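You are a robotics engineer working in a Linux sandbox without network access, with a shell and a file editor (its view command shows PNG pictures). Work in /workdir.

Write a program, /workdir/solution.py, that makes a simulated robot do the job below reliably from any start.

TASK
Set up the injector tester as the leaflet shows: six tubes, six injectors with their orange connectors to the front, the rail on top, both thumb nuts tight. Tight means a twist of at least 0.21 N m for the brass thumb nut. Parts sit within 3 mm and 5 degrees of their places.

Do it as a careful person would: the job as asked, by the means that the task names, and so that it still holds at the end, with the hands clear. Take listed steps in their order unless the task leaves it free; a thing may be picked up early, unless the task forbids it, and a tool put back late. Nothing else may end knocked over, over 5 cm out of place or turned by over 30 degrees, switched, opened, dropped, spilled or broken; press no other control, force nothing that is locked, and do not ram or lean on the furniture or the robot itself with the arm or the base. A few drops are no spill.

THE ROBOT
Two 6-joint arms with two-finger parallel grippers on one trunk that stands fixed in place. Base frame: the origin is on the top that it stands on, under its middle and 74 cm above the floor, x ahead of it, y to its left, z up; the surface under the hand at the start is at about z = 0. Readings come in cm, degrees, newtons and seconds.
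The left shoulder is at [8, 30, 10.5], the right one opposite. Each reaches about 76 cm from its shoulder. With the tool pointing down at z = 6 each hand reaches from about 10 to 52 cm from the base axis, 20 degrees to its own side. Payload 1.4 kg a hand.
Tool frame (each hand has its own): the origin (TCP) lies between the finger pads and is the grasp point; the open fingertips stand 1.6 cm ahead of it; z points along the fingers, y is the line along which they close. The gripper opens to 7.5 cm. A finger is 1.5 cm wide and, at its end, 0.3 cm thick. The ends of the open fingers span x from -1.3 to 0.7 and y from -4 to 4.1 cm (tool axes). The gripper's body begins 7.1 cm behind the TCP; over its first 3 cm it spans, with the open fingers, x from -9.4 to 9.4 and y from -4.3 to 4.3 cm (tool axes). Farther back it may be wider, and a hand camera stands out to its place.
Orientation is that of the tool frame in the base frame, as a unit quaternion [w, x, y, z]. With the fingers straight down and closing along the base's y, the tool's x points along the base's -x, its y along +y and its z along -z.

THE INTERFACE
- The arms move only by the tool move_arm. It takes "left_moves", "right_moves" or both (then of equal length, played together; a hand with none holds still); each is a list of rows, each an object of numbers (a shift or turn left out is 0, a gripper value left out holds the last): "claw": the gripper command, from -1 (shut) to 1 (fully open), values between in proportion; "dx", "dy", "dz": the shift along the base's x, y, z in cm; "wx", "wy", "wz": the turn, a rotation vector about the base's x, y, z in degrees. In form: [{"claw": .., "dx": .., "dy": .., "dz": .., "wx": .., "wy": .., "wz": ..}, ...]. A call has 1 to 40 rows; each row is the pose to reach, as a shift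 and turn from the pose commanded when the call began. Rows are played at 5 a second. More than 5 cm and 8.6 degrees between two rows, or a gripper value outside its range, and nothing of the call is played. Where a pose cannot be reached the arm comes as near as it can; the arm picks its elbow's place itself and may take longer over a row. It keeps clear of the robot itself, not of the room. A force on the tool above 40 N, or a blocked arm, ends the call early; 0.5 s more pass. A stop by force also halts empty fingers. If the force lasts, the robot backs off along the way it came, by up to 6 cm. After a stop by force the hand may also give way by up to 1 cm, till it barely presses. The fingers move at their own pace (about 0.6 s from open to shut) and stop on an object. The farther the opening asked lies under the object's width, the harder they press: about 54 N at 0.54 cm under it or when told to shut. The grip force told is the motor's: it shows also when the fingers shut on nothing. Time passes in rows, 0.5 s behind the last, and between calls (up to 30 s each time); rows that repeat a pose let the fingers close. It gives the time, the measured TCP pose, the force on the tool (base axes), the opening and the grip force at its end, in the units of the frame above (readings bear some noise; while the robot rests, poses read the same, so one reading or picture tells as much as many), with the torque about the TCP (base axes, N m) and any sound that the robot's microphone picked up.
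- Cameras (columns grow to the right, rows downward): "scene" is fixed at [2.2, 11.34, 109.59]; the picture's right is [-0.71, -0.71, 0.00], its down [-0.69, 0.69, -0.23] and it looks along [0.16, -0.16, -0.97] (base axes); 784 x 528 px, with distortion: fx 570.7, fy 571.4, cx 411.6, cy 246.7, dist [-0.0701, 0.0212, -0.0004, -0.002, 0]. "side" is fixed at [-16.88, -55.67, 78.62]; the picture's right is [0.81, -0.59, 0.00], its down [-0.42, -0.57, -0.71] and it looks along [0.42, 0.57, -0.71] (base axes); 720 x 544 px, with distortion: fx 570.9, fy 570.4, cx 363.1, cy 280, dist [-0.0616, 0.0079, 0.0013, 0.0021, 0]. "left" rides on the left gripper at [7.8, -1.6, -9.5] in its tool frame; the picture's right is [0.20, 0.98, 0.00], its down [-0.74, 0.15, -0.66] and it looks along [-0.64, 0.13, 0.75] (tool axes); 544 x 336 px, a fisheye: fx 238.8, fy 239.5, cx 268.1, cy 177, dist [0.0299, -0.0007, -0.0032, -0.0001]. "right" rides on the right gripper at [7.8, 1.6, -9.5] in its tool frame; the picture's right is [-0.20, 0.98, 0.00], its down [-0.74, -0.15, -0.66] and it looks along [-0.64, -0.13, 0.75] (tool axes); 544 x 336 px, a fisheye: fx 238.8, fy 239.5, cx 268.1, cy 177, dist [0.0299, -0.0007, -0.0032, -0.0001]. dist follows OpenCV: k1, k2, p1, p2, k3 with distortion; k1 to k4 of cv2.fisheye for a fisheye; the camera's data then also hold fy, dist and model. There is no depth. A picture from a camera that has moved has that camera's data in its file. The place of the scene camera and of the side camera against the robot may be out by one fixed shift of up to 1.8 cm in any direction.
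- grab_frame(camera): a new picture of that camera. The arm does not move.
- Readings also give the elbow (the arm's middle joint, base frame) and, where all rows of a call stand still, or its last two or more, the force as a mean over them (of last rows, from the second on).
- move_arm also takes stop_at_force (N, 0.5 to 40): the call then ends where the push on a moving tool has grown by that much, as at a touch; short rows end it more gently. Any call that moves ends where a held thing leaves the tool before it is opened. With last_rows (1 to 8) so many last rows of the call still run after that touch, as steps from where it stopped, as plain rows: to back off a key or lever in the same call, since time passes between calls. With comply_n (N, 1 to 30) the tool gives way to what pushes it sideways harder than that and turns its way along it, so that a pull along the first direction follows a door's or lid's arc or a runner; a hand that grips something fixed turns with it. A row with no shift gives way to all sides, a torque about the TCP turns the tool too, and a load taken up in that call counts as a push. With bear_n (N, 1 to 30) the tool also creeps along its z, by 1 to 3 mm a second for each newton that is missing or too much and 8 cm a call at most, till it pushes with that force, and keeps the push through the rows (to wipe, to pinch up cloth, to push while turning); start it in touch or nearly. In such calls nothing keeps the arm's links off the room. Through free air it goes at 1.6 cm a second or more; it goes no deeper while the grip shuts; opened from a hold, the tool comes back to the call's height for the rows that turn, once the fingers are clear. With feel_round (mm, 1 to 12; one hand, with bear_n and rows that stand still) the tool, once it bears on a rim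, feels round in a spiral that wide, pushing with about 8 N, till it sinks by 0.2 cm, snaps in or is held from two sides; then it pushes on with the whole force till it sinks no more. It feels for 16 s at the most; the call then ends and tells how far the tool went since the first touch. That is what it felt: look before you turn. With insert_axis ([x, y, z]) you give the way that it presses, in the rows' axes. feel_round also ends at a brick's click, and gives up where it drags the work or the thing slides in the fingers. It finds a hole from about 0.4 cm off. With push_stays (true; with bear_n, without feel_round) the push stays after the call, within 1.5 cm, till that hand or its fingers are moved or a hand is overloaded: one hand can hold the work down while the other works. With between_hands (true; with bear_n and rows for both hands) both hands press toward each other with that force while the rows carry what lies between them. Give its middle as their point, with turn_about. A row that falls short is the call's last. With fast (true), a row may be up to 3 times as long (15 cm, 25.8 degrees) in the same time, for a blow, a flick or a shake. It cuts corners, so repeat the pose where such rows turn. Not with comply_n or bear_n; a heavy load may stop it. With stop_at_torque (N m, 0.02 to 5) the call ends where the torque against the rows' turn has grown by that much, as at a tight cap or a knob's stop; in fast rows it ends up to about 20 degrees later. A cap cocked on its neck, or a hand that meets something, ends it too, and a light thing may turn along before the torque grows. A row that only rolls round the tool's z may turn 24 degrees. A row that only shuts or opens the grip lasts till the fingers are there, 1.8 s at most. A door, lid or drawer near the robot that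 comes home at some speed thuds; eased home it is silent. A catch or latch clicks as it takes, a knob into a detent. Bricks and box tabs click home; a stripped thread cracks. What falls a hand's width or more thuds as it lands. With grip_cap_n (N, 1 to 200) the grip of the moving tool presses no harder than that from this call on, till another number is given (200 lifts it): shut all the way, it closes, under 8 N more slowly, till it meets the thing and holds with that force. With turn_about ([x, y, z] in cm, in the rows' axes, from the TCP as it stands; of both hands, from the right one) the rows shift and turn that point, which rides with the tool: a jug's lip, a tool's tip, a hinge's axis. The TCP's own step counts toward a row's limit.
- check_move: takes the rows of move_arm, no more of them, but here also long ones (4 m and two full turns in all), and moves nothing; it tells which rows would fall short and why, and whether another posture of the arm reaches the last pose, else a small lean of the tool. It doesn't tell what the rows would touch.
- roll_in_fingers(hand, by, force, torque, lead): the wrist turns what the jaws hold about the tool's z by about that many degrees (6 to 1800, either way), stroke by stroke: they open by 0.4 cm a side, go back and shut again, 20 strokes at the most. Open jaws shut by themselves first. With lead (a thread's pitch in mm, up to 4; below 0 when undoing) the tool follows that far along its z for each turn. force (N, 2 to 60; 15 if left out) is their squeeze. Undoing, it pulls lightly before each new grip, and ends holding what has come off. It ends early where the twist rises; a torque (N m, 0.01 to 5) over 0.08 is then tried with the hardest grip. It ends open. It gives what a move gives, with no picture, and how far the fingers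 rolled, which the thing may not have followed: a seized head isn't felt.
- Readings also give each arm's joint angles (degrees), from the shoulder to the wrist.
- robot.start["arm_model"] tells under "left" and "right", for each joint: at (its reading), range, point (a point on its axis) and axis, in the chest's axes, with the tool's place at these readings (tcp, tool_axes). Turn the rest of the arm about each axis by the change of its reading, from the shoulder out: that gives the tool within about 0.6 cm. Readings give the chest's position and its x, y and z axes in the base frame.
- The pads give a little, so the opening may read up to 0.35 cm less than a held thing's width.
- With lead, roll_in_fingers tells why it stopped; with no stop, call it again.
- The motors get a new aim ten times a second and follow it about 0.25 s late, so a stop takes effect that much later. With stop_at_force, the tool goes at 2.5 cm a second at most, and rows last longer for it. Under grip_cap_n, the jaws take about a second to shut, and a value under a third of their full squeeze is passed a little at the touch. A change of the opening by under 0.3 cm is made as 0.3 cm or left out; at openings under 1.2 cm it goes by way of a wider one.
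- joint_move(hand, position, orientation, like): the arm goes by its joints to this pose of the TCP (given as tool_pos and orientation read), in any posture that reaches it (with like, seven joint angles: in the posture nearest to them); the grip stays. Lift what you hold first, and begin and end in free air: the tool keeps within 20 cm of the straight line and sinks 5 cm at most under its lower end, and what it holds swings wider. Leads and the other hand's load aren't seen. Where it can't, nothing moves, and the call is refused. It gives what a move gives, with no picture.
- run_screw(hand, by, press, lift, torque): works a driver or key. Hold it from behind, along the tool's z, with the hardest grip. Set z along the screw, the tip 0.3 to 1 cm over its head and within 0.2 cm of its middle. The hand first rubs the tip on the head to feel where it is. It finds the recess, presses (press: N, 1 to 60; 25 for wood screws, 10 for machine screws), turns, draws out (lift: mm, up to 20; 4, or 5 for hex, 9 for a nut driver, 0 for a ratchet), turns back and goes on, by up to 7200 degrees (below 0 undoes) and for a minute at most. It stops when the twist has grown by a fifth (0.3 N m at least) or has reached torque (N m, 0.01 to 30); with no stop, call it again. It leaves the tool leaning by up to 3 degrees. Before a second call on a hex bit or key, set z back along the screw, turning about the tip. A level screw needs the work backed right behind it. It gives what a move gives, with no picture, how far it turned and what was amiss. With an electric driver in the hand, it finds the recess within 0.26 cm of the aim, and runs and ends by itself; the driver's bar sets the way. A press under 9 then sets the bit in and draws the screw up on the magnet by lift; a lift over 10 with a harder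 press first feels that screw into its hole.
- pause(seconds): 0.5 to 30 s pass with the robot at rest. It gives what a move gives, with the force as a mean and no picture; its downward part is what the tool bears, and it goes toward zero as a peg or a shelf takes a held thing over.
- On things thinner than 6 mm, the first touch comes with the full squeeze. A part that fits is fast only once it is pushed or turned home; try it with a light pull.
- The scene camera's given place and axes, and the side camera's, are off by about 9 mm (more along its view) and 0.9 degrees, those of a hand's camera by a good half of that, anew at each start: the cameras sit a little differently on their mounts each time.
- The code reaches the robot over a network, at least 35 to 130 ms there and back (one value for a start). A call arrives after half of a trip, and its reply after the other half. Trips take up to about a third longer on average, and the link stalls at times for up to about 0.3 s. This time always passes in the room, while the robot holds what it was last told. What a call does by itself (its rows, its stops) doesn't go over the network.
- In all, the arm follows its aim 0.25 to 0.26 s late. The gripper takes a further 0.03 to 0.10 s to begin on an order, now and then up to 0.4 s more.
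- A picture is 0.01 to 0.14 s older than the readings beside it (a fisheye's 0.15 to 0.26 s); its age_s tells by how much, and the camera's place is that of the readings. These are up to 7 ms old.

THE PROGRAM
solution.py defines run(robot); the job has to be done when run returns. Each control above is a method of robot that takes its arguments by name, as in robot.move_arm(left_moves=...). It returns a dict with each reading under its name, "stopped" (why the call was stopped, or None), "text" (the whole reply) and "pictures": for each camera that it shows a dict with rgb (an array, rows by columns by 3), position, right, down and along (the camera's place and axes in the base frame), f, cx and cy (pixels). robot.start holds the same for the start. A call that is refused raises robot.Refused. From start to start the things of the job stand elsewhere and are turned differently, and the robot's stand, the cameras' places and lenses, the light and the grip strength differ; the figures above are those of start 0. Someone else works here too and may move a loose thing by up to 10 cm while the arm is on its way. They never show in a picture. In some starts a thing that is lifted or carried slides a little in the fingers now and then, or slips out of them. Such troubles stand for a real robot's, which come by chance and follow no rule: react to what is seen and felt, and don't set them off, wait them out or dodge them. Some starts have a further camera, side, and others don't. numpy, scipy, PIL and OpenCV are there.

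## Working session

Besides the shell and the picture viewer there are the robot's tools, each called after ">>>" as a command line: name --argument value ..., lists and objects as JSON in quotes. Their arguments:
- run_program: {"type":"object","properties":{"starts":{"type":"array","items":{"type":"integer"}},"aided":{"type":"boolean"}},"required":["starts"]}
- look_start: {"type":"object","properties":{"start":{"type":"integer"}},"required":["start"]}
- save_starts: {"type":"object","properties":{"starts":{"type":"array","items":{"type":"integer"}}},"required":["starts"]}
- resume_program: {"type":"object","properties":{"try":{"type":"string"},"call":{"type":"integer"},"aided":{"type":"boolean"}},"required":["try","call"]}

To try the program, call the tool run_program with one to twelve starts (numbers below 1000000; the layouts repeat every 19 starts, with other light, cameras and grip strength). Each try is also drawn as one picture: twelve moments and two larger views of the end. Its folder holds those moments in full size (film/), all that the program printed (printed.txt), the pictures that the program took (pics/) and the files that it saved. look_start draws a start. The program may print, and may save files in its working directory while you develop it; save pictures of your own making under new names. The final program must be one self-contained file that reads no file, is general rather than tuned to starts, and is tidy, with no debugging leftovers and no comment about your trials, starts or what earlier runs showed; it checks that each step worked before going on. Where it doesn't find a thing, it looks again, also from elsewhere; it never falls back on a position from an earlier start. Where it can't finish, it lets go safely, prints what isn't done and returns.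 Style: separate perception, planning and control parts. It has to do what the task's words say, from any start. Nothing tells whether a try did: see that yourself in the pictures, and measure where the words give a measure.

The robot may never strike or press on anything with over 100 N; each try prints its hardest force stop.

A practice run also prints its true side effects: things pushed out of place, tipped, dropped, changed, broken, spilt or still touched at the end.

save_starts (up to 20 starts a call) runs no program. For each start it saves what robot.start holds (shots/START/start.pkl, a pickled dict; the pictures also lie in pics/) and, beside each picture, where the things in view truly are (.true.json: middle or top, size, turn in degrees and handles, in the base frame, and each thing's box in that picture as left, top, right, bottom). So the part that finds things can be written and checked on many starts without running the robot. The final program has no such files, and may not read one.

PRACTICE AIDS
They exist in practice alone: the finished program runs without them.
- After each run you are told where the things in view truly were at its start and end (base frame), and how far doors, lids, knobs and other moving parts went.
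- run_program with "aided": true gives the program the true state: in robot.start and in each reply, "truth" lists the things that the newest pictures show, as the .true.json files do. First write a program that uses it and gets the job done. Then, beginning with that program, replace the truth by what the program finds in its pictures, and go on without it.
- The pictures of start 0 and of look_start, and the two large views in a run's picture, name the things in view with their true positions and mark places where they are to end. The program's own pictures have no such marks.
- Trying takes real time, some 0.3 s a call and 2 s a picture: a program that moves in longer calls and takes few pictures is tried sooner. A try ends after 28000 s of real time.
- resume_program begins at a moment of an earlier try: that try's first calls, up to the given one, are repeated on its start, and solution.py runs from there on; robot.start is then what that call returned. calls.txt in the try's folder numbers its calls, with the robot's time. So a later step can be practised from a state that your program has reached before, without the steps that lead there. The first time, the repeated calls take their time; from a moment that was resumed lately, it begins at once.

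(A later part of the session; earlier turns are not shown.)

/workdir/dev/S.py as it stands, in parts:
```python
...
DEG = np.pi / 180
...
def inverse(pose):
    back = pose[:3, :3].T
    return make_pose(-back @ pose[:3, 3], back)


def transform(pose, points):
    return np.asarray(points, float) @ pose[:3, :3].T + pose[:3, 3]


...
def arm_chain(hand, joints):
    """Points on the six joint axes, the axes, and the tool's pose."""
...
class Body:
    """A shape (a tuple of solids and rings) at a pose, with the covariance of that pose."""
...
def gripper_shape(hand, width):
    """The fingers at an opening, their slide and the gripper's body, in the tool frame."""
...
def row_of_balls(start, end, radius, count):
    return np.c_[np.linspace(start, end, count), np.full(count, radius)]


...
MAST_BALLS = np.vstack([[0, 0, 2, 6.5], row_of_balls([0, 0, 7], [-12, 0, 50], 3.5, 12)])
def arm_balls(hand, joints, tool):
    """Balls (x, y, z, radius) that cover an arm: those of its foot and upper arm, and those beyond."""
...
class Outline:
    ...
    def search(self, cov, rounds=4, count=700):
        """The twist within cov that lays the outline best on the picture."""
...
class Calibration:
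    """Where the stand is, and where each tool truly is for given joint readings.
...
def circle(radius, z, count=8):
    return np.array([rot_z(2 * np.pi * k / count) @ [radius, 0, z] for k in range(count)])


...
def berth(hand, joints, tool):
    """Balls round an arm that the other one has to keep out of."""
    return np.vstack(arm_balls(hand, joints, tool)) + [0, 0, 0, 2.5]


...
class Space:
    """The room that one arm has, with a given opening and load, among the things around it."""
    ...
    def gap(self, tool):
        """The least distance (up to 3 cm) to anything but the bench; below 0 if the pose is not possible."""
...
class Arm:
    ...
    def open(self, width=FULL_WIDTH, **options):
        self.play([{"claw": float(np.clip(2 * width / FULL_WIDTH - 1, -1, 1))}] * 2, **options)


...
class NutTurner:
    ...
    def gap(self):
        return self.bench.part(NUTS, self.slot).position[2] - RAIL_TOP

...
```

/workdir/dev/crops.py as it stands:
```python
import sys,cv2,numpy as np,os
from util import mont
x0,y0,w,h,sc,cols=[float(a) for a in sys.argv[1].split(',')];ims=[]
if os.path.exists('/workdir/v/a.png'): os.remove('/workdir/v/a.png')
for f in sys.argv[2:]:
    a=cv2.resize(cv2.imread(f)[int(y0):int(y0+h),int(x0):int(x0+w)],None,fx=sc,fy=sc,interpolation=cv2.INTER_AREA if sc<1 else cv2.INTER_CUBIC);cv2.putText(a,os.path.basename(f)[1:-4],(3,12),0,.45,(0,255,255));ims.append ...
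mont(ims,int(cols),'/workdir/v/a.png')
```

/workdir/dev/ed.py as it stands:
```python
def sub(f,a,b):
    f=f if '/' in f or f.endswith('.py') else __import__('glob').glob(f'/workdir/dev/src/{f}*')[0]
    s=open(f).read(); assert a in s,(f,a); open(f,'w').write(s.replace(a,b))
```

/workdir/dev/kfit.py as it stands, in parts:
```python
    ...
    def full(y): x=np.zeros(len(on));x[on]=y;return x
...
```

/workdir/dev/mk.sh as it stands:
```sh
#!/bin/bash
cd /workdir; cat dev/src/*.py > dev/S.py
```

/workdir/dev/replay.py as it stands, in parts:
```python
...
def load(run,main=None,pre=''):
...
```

```bash
cd /workdir/dev; cat > chk.py <<'E'
from util import *
import re,collections
out,lj=pickle.load(open('../runs/017_start0/chk.pkl','rb'));h='right'
oth=np.vstack(arm_balls('left',lj,arm_chain('left',lj)[2]))
def gaps(j):
    P,A,t=arm_chain(h,j);near,far=arm_balls(h,j,t);G=Body(gripper_shape(h,7.5),t);g=np.c_[G.surface,np.zeros(len(G.surface))]
    S=dict(foot=near[:4],upper=near[4:],fore=row_of_balls(P[2],P[3],4,8),mast=MAST_BALLS,oth=oth);M=dict(fore=far[1:4],wrist=far[5:7],motor=far[7:11],stalk=far[11:15],cam=far[15:],grip=g)
    return {(a,b):(cdist(x[:,:3],y[:,:3])-x[:,3:]-y[:,3]).min() for a,x in M.items() for b,y in S.items() if not(b=='fore' and a in('fore','wrist'))and (a,b)!=('fore','upper')}
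ok=[];bad=[]
for js,r in out:
    m=re.search(r'\(row (\d+): ([^;]*)',r['text'])
    if not m: ok+=[js[-1],js[-4]]
    elif 'meet' in m[2]: k=int(m[1])-1;bad.append(js[k]);ok.append(js[k-2])
    else: print(m[2],js[int(m[1])-1]/DEG)
if __name__=='__main__':
  O=[gaps(j) for j in ok];B=[gaps(j) for j in bad];lim={}
  for k in O[0]:
    v=np.sort([o[k] for o in O]);lim[k]=v[2]
    if v[0]<5: print(k,v[[0,2,10,30]])
  c=collections.defaultdict(list)
  for j,b in zip(bad,B):
    k=min(b,key=lambda k:b[k]-min(lim[k],1.5));c[k].append(b[k])
    if b[k]-min(lim[k],1.5)>2.2: print('??',k,round(b[k],1),(j/DEG).round())
  for k,v in c.items(): print(k,len(v),np.percentile(v,[0,25,50,75,95,100]))
E
python3 chk.py
```

```text
joint 6 at its end (1 is at the shoulder) [-61.025 -72.458 164.394  37.49  123.345 104.81 ]
joint 4 at its end (1 is at the shoulder) [  63.335  -60.582  123.559   68.293   70.834 -111.921]
the arm can't take that pose from this posture [  67.611   17.555   80.463   27.539   71.081 -103.519]
joint 4 at its end (1 is at the shoulder) [ 90.784 -26.581 101.125  73.217  37.135 -73.693]
joint 6 at its end (1 is at the shoulder) [ 87.413  24.265  90.721  47.906  80.886 -95.087]
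joint 4 at its end (1 is at the shoulder) [  73.934  -16.617   91.753   77.877   62.742 -101.736]
joint 4, 6 at its end (1 is at the shoulder) [ 85.487 -25.838 127.848  72.827  50.502 -92.583]
the arm can't take that pose from this posture [  65.549   38.455   62.274   54.583   62.029 -108.664]
('fore', 'foot') [1.654 2.171 3.531 5.457]
('fore', 'mast') [-0.519  2.208  4.288  7.654]
('wrist', 'foot') [3.725 4.304 5.611 7.148]
('wrist', 'upper') [3.105 3.38  4.853 6.444]
('wrist', 'mast') [-1.793 -0.172  3.383  6.875]
('wrist', 'oth') [1.147 1.94  5.393 8.336]
('motor', 'foot') [0.868 1.387 1.948 3.597]
('motor', 'upper') [-0.284  0.164  0.982  2.388]
('motor', 'fore') [-2.77  -2.77  -2.77  -2.768]
('motor', 'mast') [-1.622  0.497  3.656  5.504]
('motor', 'oth') [ 3.916  5.679  7.274 10.305]
('stalk', 'foot') [-0.665 -0.03   1.534  2.618]
('stalk', 'upper') [-1.435 -0.629  0.386  1.283]
('stalk', 'fore') [0.591 0.765 1.116 1.406]
('stalk', 'mast') [-1.713  0.648  2.49   4.664]
('stalk', 'oth') [ 2.699  8.569 12.136 14.298]
('cam', 'foot') [0.385 0.445 1.223 1.623]
('cam', 'upper') [-1.21  -1.029 -0.657 -0.347]
('cam', 'fore') [3.371 3.523 4.635 5.177]
('cam', 'mast') [-2.676 -1.196  0.187  2.807]
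('cam', 'oth') [-0.339  9.4   11.902 16.169]
('grip', 'foot') [-0.634 -0.362  0.425  1.498]
('grip', 'upper') [-1.805 -1.083 -0.264  0.842]
('grip', 'fore') [4.852 4.884 5.189 5.542]
('grip', 'mast') [-3.37  -1.842  0.243  1.306]
('grip', 'oth') [0.511 0.996 2.957 6.29 ]
('motor', 'fore') 152 [-2.77  -2.69  -2.489 -2.253 -1.863 -1.5  ]
('cam', 'upper') 59 [-2.244 -1.599 -1.365 -1.004 -0.425 -0.208]
('grip', 'upper') 4 [-1.612 -0.752 -0.448 -0.428 -0.423 -0.422]
('grip', 'foot') 10 [-1.277 -1.007 -0.664 -0.204  0.237  0.353]
('cam', 'foot') 34 [-0.909  0.024  0.324  0.649  0.941  1.004]
('motor', 'upper') 2 [-1.063 -0.98  -0.898 -0.815 -0.748 -0.732]
('stalk', 'upper') 2 [-1.227 -1.166 -1.105 -1.043 -0.994 -0.982]
('stalk', 'fore') 5 [0.558 1.402 1.5   1.549 1.577 1.584]
('motor', 'foot') 5 [-0.345 -0.122  0.164  0.361  1.626  1.942]
('stalk', 'mast') 4 [-3.154 -1.939 -1.04  -0.499 -0.386 -0.358]
('cam', 'mast') 2 [-2.195 -2.129 -2.063 -1.997 -1.944 -1.931]
('grip', 'mast') 8 [-2.814 -2.339 -1.932 -1.535 -1.274 -1.234]
('grip', 'oth') 6 [-3.082 -2.503 -1.07  -0.249  0.014  0.058]
('wrist', 'oth') 1 [-2.101 -2.101 -2.101 -2.101 -2.101 -2.101]
('cam', 'oth') 1 [-3.208 -3.208 -3.208 -3.208 -3.208 -3.208]
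```

```bash
cd /workdir/dev; cat > chk2.py <<'E'
from chk import *
def g(j):
    G=gaps(j);G.pop(('motor','fore'));sf=G.pop(('stalk','fore'));G={k:v-(1.0 if k[1]=='foot' else 0) for k,v in G.items()};k=min(G,key=G.get);return k,G[k],sf
n=0
for j in bad:
    k,v,sf=g(j)
    if v>.6:
        n+=1
        if n%3==0: print(k,round(v,1),round(sf,1),(j/DEG).round())
print(n,len(bad));print(np.sort([g(j)[2] for j in ok])[[0,5,10,20,40,80,160]])
E
python3 chk2.py | tail -n +9
```

```text
('grip', 'upper') 2.1 3.6 [-38. -18. 140.  70. 113. -53.]
('grip', 'foot') 2.1 2.8 [ 37.   9. 142.  65.  60.  98.]
('grip', 'upper') 4.3 2.4 [-55.  -7. 147.  57. 130. -59.]
('grip', 'upper') 3.8 5.9 [-52.  -6. 132.  74. 119.  80.]
('grip', 'foot') 2.7 3.5 [ 28.   6. 133.  73.  70.  25.]
('cam', 'upper') 3.8 5.3 [ 37.  15. 127.  76.  65. -53.]
('grip', 'upper') 0.7 4.1 [ 26. -28. 139.  77.  80. 106.]
('cam', 'foot') 1.4 5.6 [-54.   1. 137.  80. 128.  59.]
('grip', 'upper') 1.8 1.9 [-32. -25. 153.  58. 136. -59.]
('grip', 'upper') 0.7 3.0 [ 72. -34. 140.  78. 117. -83.]
('grip', 'mast') 1.6 3.6 [ 60.  23. 137.  59.  46.  17.]
('grip', 'oth') 1.8 5.0 [ 86.  38.  87.  16. 123.  19.]
('grip', 'upper') 0.7 3.9 [ 72.  -4. 137.  82. 103. -92.]
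('grip', 'oth') 2.0 5.4 [ 87.  15. 111.   5.  76. -90.]
('grip', 'upper') 2.3 1.6 [ 83. -46. 159.  44.  45.  87.]
46 295
[0.591 1.02  1.116 1.26  1.542 1.93  2.658]
```

```bash
cd /workdir/dev; cat > chk3.py <<'E'
from chk2 import *
im=np.full((400,800,3),255,np.uint8)
for S,c in ((ok,(0,160,0)),([j for j in bad if g(j)[1]>.6],(0,0,255))):
    for j in S:
        d=j/DEG;cv2.circle(im,(int((d[2]-100)*5),int((90-d[3])*5)),2,c,-1);cv2.circle(im,(int(400+(d[2]+d[3]-160)*5) if d[2]+d[3]>160 else -9,int(d[4]*2.2)),2,c,-1)
cv2.line(im,(50,0),(400,350),0);cv2.line(im,(600,0),(600,400),0)
cv2.imwrite('../v/a.png',im)
for j in bad:
    k,v,sf=g(j)
    if v>.6 and j[2]+j[3]<202*DEG: print('>',k,round(v,1),round(sf,1),(j/DEG).round())
E
python3 chk3.py | grep '>'
```

```text
> ('grip', 'upper') 0.8 5.2 [-51. -68. 163.  38.  76. -48.]
> ('grip', 'upper') 2.6 5.8 [-68. -50. 163.  37. 114.  89.]
> ('grip', 'oth') 1.9 5.8 [ 82.  29. 100.  12.  62. -65.]
> ('grip', 'foot') 4.3 3.7 [ 49.  10. 136.  63.  67.  41.]
> ('grip', 'mast') 1.6 3.6 [ 60.  23. 137.  59.  46.  17.]
> ('grip', 'oth') 1.6 5.4 [ 83.  27.  67.  29.  74. -67.]
> ('grip', 'oth') 1.8 5.0 [ 86.  38.  87.  16. 123.  19.]
> ('grip', 'mast') 0.8 6.4 [ 84.  12.  73.  82.  42. -93.]
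> ('grip', 'oth') 2.0 5.4 [ 87.  15. 111.   5.  76. -90.]
> ('grip', 'oth') 3.1 3.8 [76. 45. 68. 56. 74. 65.]
> ('grip', 'oth') 1.3 4.1 [83. 37. 75. 47. 76. 50.]
> ('grip', 'oth') 1.0 4.7 [ 83.  41.  69.  46.  94. -12.]
```

View /workdir/v/a.png

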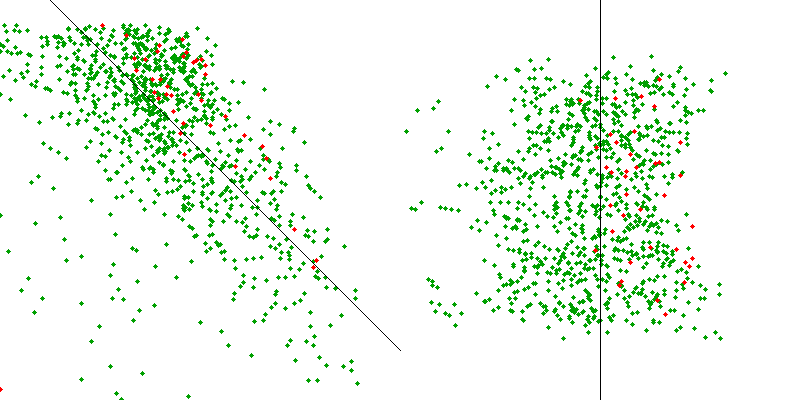

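```bash
cd /workdir/dev; cat > chk3.py <<'E'
from chk2 import *
def low(j):
    t=arm_chain(h,j)[2];s=Body(gripper_shape(h,7.5),t).surface;return s[s[:,2].argmin()],t
for j in bad+[DEG*np.array([-66.9,-16.5,142,69.3,27.3,-96.8])]:
    k,v,sf=g(j)
    if v>1.5 and k[1]!='oth':
        l,t=low(j);print('>',k[0],k[1],round(v,1),'low',l.round(),'base in tool',transform(inverse(t),[6,-30,5]).round(),'sh',transform(inverse(t),arm_chain(h,j)[0][1]).round(),(j/DEG).round()[[1,4,5]])
E
python3 chk3.py | grep '>'
```

```text
> cam upper 4.5 low [ 16. -39.   1.] base in tool [11. -4.  3.] sh [10. -6. -2.] [  2. 105.  37.]
> grip upper 2.1 low [  7. -40.   5.] base in tool [-2. 14.  0.] sh [-1. 12. -5.] [-18. 113. -53.]
> grip foot 4.8 low [ 13. -51.  -3.] base in tool [-3. 16. -2.] sh [ 1. 16. -5.] [ 31. 128. -38.]
> grip foot 2.1 low [ 10. -12.  -2.] base in tool [-14. -10.  -2.] sh [-12. -12.  -7.] [ 9. 60. 98.]
> grip upper 3.3 low [ 12. -13.   3.] base in tool [  0. -14.   3.] sh [  1. -13.  -3.] [-6. 78. 55.]
> grip foot 1.7 low [ 24. -41.  -0.] base in tool [-0.  9.  7.] sh [ 2. 11.  2.] [ 25.  95. -52.]
> grip upper 4.3 low [  0. -44.   4.] base in tool [-5. 16. -6.] sh [ -2.  14. -10.] [ -7. 130. -59.]
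> grip upper 3.8 low [ 13. -46.   2.] base in tool [  8. -12.   2.] sh [  5. -12.  -3.] [ -6. 119.  80.]
> cam upper 2.5 low [  9. -19.   2.] base in tool [  8. -11.  -1.] sh [ 9. -9. -6.] [ 2. 61. 11.]
> grip foot 2.7 low [ 11. -22.   3.] base in tool [  4. -11.   3.] sh [  6. -10.  -3.] [ 6. 70. 25.]
> cam upper 3.8 low [ 15. -20.  -1.] base in tool [11.  5.  4.] sh [10.  8. -2.] [ 15.  65. -53.]
> grip upper 2.6 low [  9. -46.  -1.] base in tool [ -2. -15. -12.] sh [ -4. -11. -15.] [-50. 114.  89.]
> grip upper 1.8 low [ 13. -37.   5.] base in tool [-7. 15. -8.] sh [ -4.  11. -12.] [-25. 136. -59.]
> cam upper 1.7 low [ 16. -36.   1.] base in tool [10. -3.  4.] sh [10. -4. -2.] [ 8. 94. 17.]
> grip foot 4.3 low [  6. -12.   0.] base in tool [  2. -15.  -0.] sh [  4. -14.  -6.] [10. 67. 41.]
> grip foot 3.3 low [  5. -14.   5.] base in tool [  4. -11.   6.] sh [  6. -10.   0.] [ 2. 80. 34.]
> grip mast 1.6 low [ 13. -15.  -3.] base in tool [  7. -15.  -5.] sh [ 10. -12.  -9.] [23. 46. 17.]
> grip foot 2.9 low [ 17. -19.   3.] base in tool [ 4. 11.  5.] sh [ 5. 11. -1.] [  3.  98. -41.]
> grip foot 2.7 low [  9. -21.   6.] base in tool [ 6. -9.  5.] sh [ 7. -8. -0.] [-2. 76. 16.]
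> grip upper 2.3 low [  4. -20.   6.] base in tool [ -9. -15. -11.] sh [ -6. -11. -14.] [-46.  45.  87.]
> grip upper 4.0 low [ 26. -40.   6.] base in tool [10. 14. -8.] sh [  5.  13. -11.] [-16.  27. -97.]
```

```bash
cd /workdir/dev; cat > chk3.py <<'E'
from chk2 import *
def pts(j):
    t=arm_chain(h,j)[2];s=Body(gripper_shape(h,7.5),t).surface;return np.vstack([np.c_[s,np.zeros(len(s))],arm_balls(h,j,t)[1]])
U=[pts(j) for j in bad+[DEG*np.array([-66.9,-16.5,142,69.3,27.3,-96.8])] if g(j)[1]>.5];K=[pts(j) for j in ok if g(j)[1]>.5]
def d(p,x,L,z):
    q=p[:,:3].copy();q[:,1]=np.maximum(abs(abs(q[:,1])-30)-L,0);return (np.linalg.norm(q-[x,0,z],axis=1)-p[:,3]).min()
res=[]
for x in (3,6,9):
  for L in (6,8,10,12,14):
    for z in (-2,1,3):
        u=np.sort([d(p,x,L,z) for p in U]);k=np.array([d(p,x,L,z) for p in K]);res.append(((k<u[-5]).sum(),x,L,z,u[[0,20,-8,-5,-4,-3,-2,-1]],np.sort(k)[[0,5,20]]))
for r in sorted(res,key=lambda r:r[0])[:6]: print('>',r)
print('>',len(K),len(U))
E
python3 chk3.py | grep '>'
```

```text
> (np.int64(196), 3, 6, 3, array([ 3.028,  6.558,  9.635, 10.843, 12.117, 12.532, 17.792, 23.461]), array([4.31 , 5.495, 7.004]))
> (np.int64(233), 3, 8, 3, array([ 1.954,  5.839,  8.978, 10.843, 11.579, 12.532, 17.792, 22.469]), array([3.065, 4.642, 5.779]))
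> (np.int64(245), 3, 6, 1, array([ 4.15 ,  7.501, 11.478, 12.703, 13.445, 13.952, 19.613, 25.161]), array([5.781, 6.644, 7.972]))
> (np.int64(256), 3, 10, 3, array([ 1.481,  5.261,  8.407, 10.843, 11.017, 12.532, 17.792, 21.616]), array([2.378, 3.52 , 4.924]))
> (np.int64(261), 6, 10, 3, array([ 0.597,  3.268,  6.932,  8.846, 10.034, 10.5  , 16.71 , 22.259]), array([2.117, 2.868, 3.971]))
> (np.int64(265), 6, 8, 3, array([ 1.6  ,  3.716,  7.965,  9.48 , 10.034, 10.5  , 16.71 , 23.088]), array([3.067, 3.669, 4.695]))
> 907 58
```

```bash
cd /workdir/dev; cat > chk3.py <<'E'
from chk2 import *
from scipy.optimize import minimize
U=[j for j in bad+[DEG*np.array([-66.9,-16.5,142,69.3,27.3,-96.8])] if g(j)[1]>.3];K=[j for j in ok if g(j)[1]>.3]
TU=np.array([arm_chain(h,j)[2] for j in U]);TK=np.array([arm_chain(h,j)[2] for j in K])
def d(T,p):
    q=T[:,:3,:3]@p[:3]+T[:,:3,3];q[:,1]=np.maximum(abs(abs(q[:,1])-30)-p[4],0);return np.linalg.norm(q-[p[3],0,p[5]],axis=1)
rnd=np.random.default_rng(0)
for it in range(4):
    best=(0,None);P=rnd.uniform([-10,-8,-20,0,0,-3],[12,8,3,10,14,12],(30000,6))
    for p in P:
        r=np.partition(d(TK,p),12)[12];n=(d(TU,p)<r).sum()
        if n>best[0]: best=n,p,r
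    print('>',len(TU),best);m=d(TU,best[1])>=best[2];TU=TU[m];U=[u for u,k in zip(U,m) if k]
for j,t in zip(U,TU): print('>',g(j)[0],round(g(j)[1],1),t[:3,3].round(),(j/DEG).round())
E
python3 chk3.py | grep '>'
```

```text
> 72 (np.int64(26), array([-2.921, -0.265, -4.361,  9.248,  8.631,  5.999]), np.float64(7.377101630255399))
> 46 (np.int64(16), array([-3.635, -0.051, -5.32 ,  6.777,  1.95 ,  8.597]), np.float64(12.143355703275502))
> 30 (np.int64(9), array([-0.537,  1.252,  0.587,  5.199,  7.589,  4.309]), np.float64(7.712272898488751))
> 21 (np.int64(7), array([ 0.832, -4.534, -3.128,  6.235,  8.566,  4.564]), np.float64(6.687300498417566))
> ('grip', 'upper') 0.5 [ 15. -31.  14.] [-45. -50. 132.  82.  76.  21.]
> ('grip', 'upper') 1.0 [ 16. -43.  10.] [ -5. -19. 139.  78. 119. -86.]
> ('grip', 'upper') 0.3 [ 15. -36.  12.] [-35. -50. 134.  80. 102.  70.]
> ('grip', 'upper') 0.8 [ 18. -44.   5.] [-51. -68. 163.  38.  76. -48.]
> ('grip', 'upper') 4.3 [  2. -47.   5.] [-55.  -7. 147.  57. 130. -59.]
> ('cam', 'upper') 0.5 [ 19. -40.   2.] [ 18.  21. 144.  53. 138. -14.]
> ('grip', 'upper') 0.5 [ 20. -21.  12.] [-10. -56. 147.  67.  62.  88.]
> ('grip', 'upper') 0.6 [ 15. -27.   9.] [  2. -20. 132.  81.  89.  25.]
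> ('grip', 'upper') 0.4 [ 16. -31.   8.] [-15. -17. 132.  81.  94.  47.]
> ('grip', 'oth') 1.6 [12. 28. 23.] [ 83.  27.  67.  29.  74. -67.]
> ('grip', 'mast') 0.8 [ 0.  7. 23.] [ 84.  12.  73.  82.  42. -93.]
> ('grip', 'upper') 1.4 [ -3. -16.  10.] [ 84. -52. 149.  63.  36. -90.]
> ('grip', 'upper') 2.3 [ -7. -14.  10.] [ 83. -46. 159.  44.  45.  87.]
> ('grip', 'upper') 4.0 [ 23. -38.   8.] [-67. -16. 142.  69.  27. -97.]
```

```bash
cd /workdir/dev; python3 - <<'E'
from ed import sub
sub('25','''    return (np.vstack([row_of_balls(base * [1, 1, 0], base, 4.5, 4), row_of_balls(shoulder, elbow, 4.0, 9)]),
''','''    return (np.vstack([row_of_balls(base * [1, 1, 0], base, 4.5, 4), row_of_balls(shoulder, elbow, 4.2, 9)]),
''')
sub('25','''MAST_BALLS = np.vstack([[0, 0, 2, 6.5], row_of_balls([0, 0, 7], [-12, 0, 50], 3.5, 12)])
''','''# The mast and the arms' feet, with the room that the robot keeps round them.
TRUNK_BALLS = np.vstack([[0, 0, 2, 8], row_of_balls([0, 0, 7], [-12, 0, 50], 4, 12),
                         *[row_of_balls([5, y - 8, 3], [5, y + 8, 3], 6.3, 5) for y in (30, -30)],
                         *[row_of_balls([6, y, 3], [6, y, 8], 7, 2) for y in (30, -30)]])
''')
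sub('60','MAST_BALLS','TRUNK_BALLS')
E
./mk.sh; cat > chk3.py <<'E'
import S;S.MAST_BALLS=S.TRUNK_BALLS
from chk import *
cal=Calibration();cal.values[3:]=0
sp=Space(h,cal,[],berth('left',lj,arm_chain('left',lj)[2]),7.5)
G=lambda j:sp.gap(arm_chain(h,j)[2])
bad+=[DEG*np.array(x) for x in ([-66.9,-16.5,142,69.3,27.3,-96.8],[-18.6,-36.7,135.6,70,79.9,-32.4])]
b=np.array([G(j) for j in bad]);k=np.array([G(j) for j in ok]);print('>',b[-2:],(b>.1).sum(),(b>1.4).sum(),len(b),(k<.1).mean())
for j,v in zip(bad,b):
    if v>.1: print('>',round(v,1),arm_chain(h,j)[2][:3,3].round(),(j/DEG).round())
E
python3 chk3.py | grep '>'
```

```text
> [-2.366 -0.589] 0 0 297 0.5032139577594124
```

```bash
cd /workdir
cd runs/016_start11; ls o026* o027*|tr '\n' ' '; cd ../016_start2; ls *nut*; cd ..;  python3 ../dev/crops.py 330,180,430,400,0.9,3 016_start11/o0264_pick.jpg 016_start11/o0269_pick.jpg 016_start11/o0272_load.jpg 016_start1/o0232_pick.jpg 016_start7/o0333_pick.jpg 016_start2/o0775_nut.jpg; grep -E "^\[(25[89]|26[0-5])\]" 016_start11/notes.txt | cut -c1-150
```

```text
o0261_placed.jpg o0266_pick.jpg o0269_pick.jpg o0272_load.jpg o0276_load.jpg o0775_nut.jpg
[258] look right 1095 0.77 [ 0.07  0.04 -0.15 -0.41 -0.67 -0.24]
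[258] load 0.82 115 [-0.   -0.    0.01 -0.06  0.05 -0.06] or 0.84 [-0.02 -0.01  0.03 -0.05  0.35 -0.05]
[258] lowered 0 [ 0.03  0.02  0.04  0.58 -0.94  0.15] ([30.8, 6.5, 13.8], -90.0, 1, [10.4, 17.3])
[261] look right 1368 0.82 [ 0.12 -0.02  0.06 -0.05 -0.2  -0.07]
[261] check injector 0 0.88 129  [0.02 0.   0.02 0.09 0.14 0.13] ([30.8, 6.5, 13.8], -90.0, 0, [10.4, 17.2])
[261] == PLAN injector 5 right 8.27 [ 25.64 -42.51   1.07] [ 0.57  0.57 -0.59] [ 0.8  -0.14 -0.59][ WARN:0@0.258] global loadsave.cpp:275 findDecoder imread_('016_start11/o0264_pick.jpg'): can't open/read file: check file path/integrity
Traceback (most recent call last):
  File "/workdir/runs/../dev/crops.py", line 6, in <module>
    a=cv2.resize(cv2.imread(f)[int(y0):int(y0+h),int(x0):int(x0+w)],None,fx=sc,fy=sc,interpolation=cv2.INTER_AREA if sc<1 else cv2.INTER_CUBIC);cv2.putText(a,os.path.basename(f)[1:-4],(3,12),0,.45,(0,255,255));ims.append(a)
                 ~~~~~~~~~~~~~^^^^^^^^^^^^^^^^^^^^^^^^^^^^^^^^^^^^^
TypeError: 'NoneType' object is not subscriptable
```

View /workdir/v/a.png

```text
The path /workdir/v/a.png does not exist. Please provide a valid path.
```

```bash
cd /workdir; ls dev dev/src; wc -l dev/src/*.py; ls runs | tail -30
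```

```text
dev:
R.py
S.py
ba0.py
ba1.py
base.py
cal2.py
cam.py
chk.py
chk2.py
chk3.py
crops.py
ed.py
fing.pkl
fing.py
fing2.py
geo.py
hook.py
inj.pkl
inj2.py
k.py
kfit.py
kfit2.py
kin.py
kin0.py
lay.py
lib0.py
mk.sh
mont.py
nutlog.py
o1
o2
ortho.py
p0.py
p1.py
p10.py
p2.py
p3.py
p4.py
p5.py
p6.py
p7.py
p8.py
p9.py
probe.sh
rail2.py
raw.py
replay.py
show0.py
shp.py
src
src_v1
st3.pkl
st3.py
st4.pkl
st4.py
stand1.pkl
stand1.py
stand2.pkl
stand2.py
stands.pkl
t0.py
t2.py
t3.py
t4.py
t_det.py
t_plan.py
t_stand.py
trk.py
util.py
world.py
z1.py

dev/src:
00_head.py
10_kin.py
20_solid.py
25_models.py
26_things.py
30_picture.py
40_fit.py
50_calib.py
55_survey.py
57_bench.py
60_space.py
62_grasp.py
70_arm.py
75_eyes.py
80_job.py
  102 dev/src/00_head.py
   74 dev/src/10_kin.py
  160 dev/src/20_solid.py
   42 dev/src/25_models.py
   37 dev/src/26_things.py
  109 dev/src/30_picture.py
  162 dev/src/40_fit.py
  106 dev/src/50_calib.py
  130 dev/src/55_survey.py
   93 dev/src/57_bench.py
  138 dev/src/60_space.py
  148 dev/src/62_grasp.py
  152 dev/src/70_arm.py
  150 dev/src/75_eyes.py
  411 dev/src/80_job.py
 2014 total
003_start38
004_start0
005_start1
006_start1
006_start7
007_start10
008_start10
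008_start12
009_start10
010_start10
011_start10
012_start10
013_start10
014_start10
015_start10
015_start12
015_start9
016_start0
016_start1
016_start10
016_start11
016_start2
016_start3
016_start4
016_start5
016_start6
016_start7
016_start8
016_start9
017_start0
```

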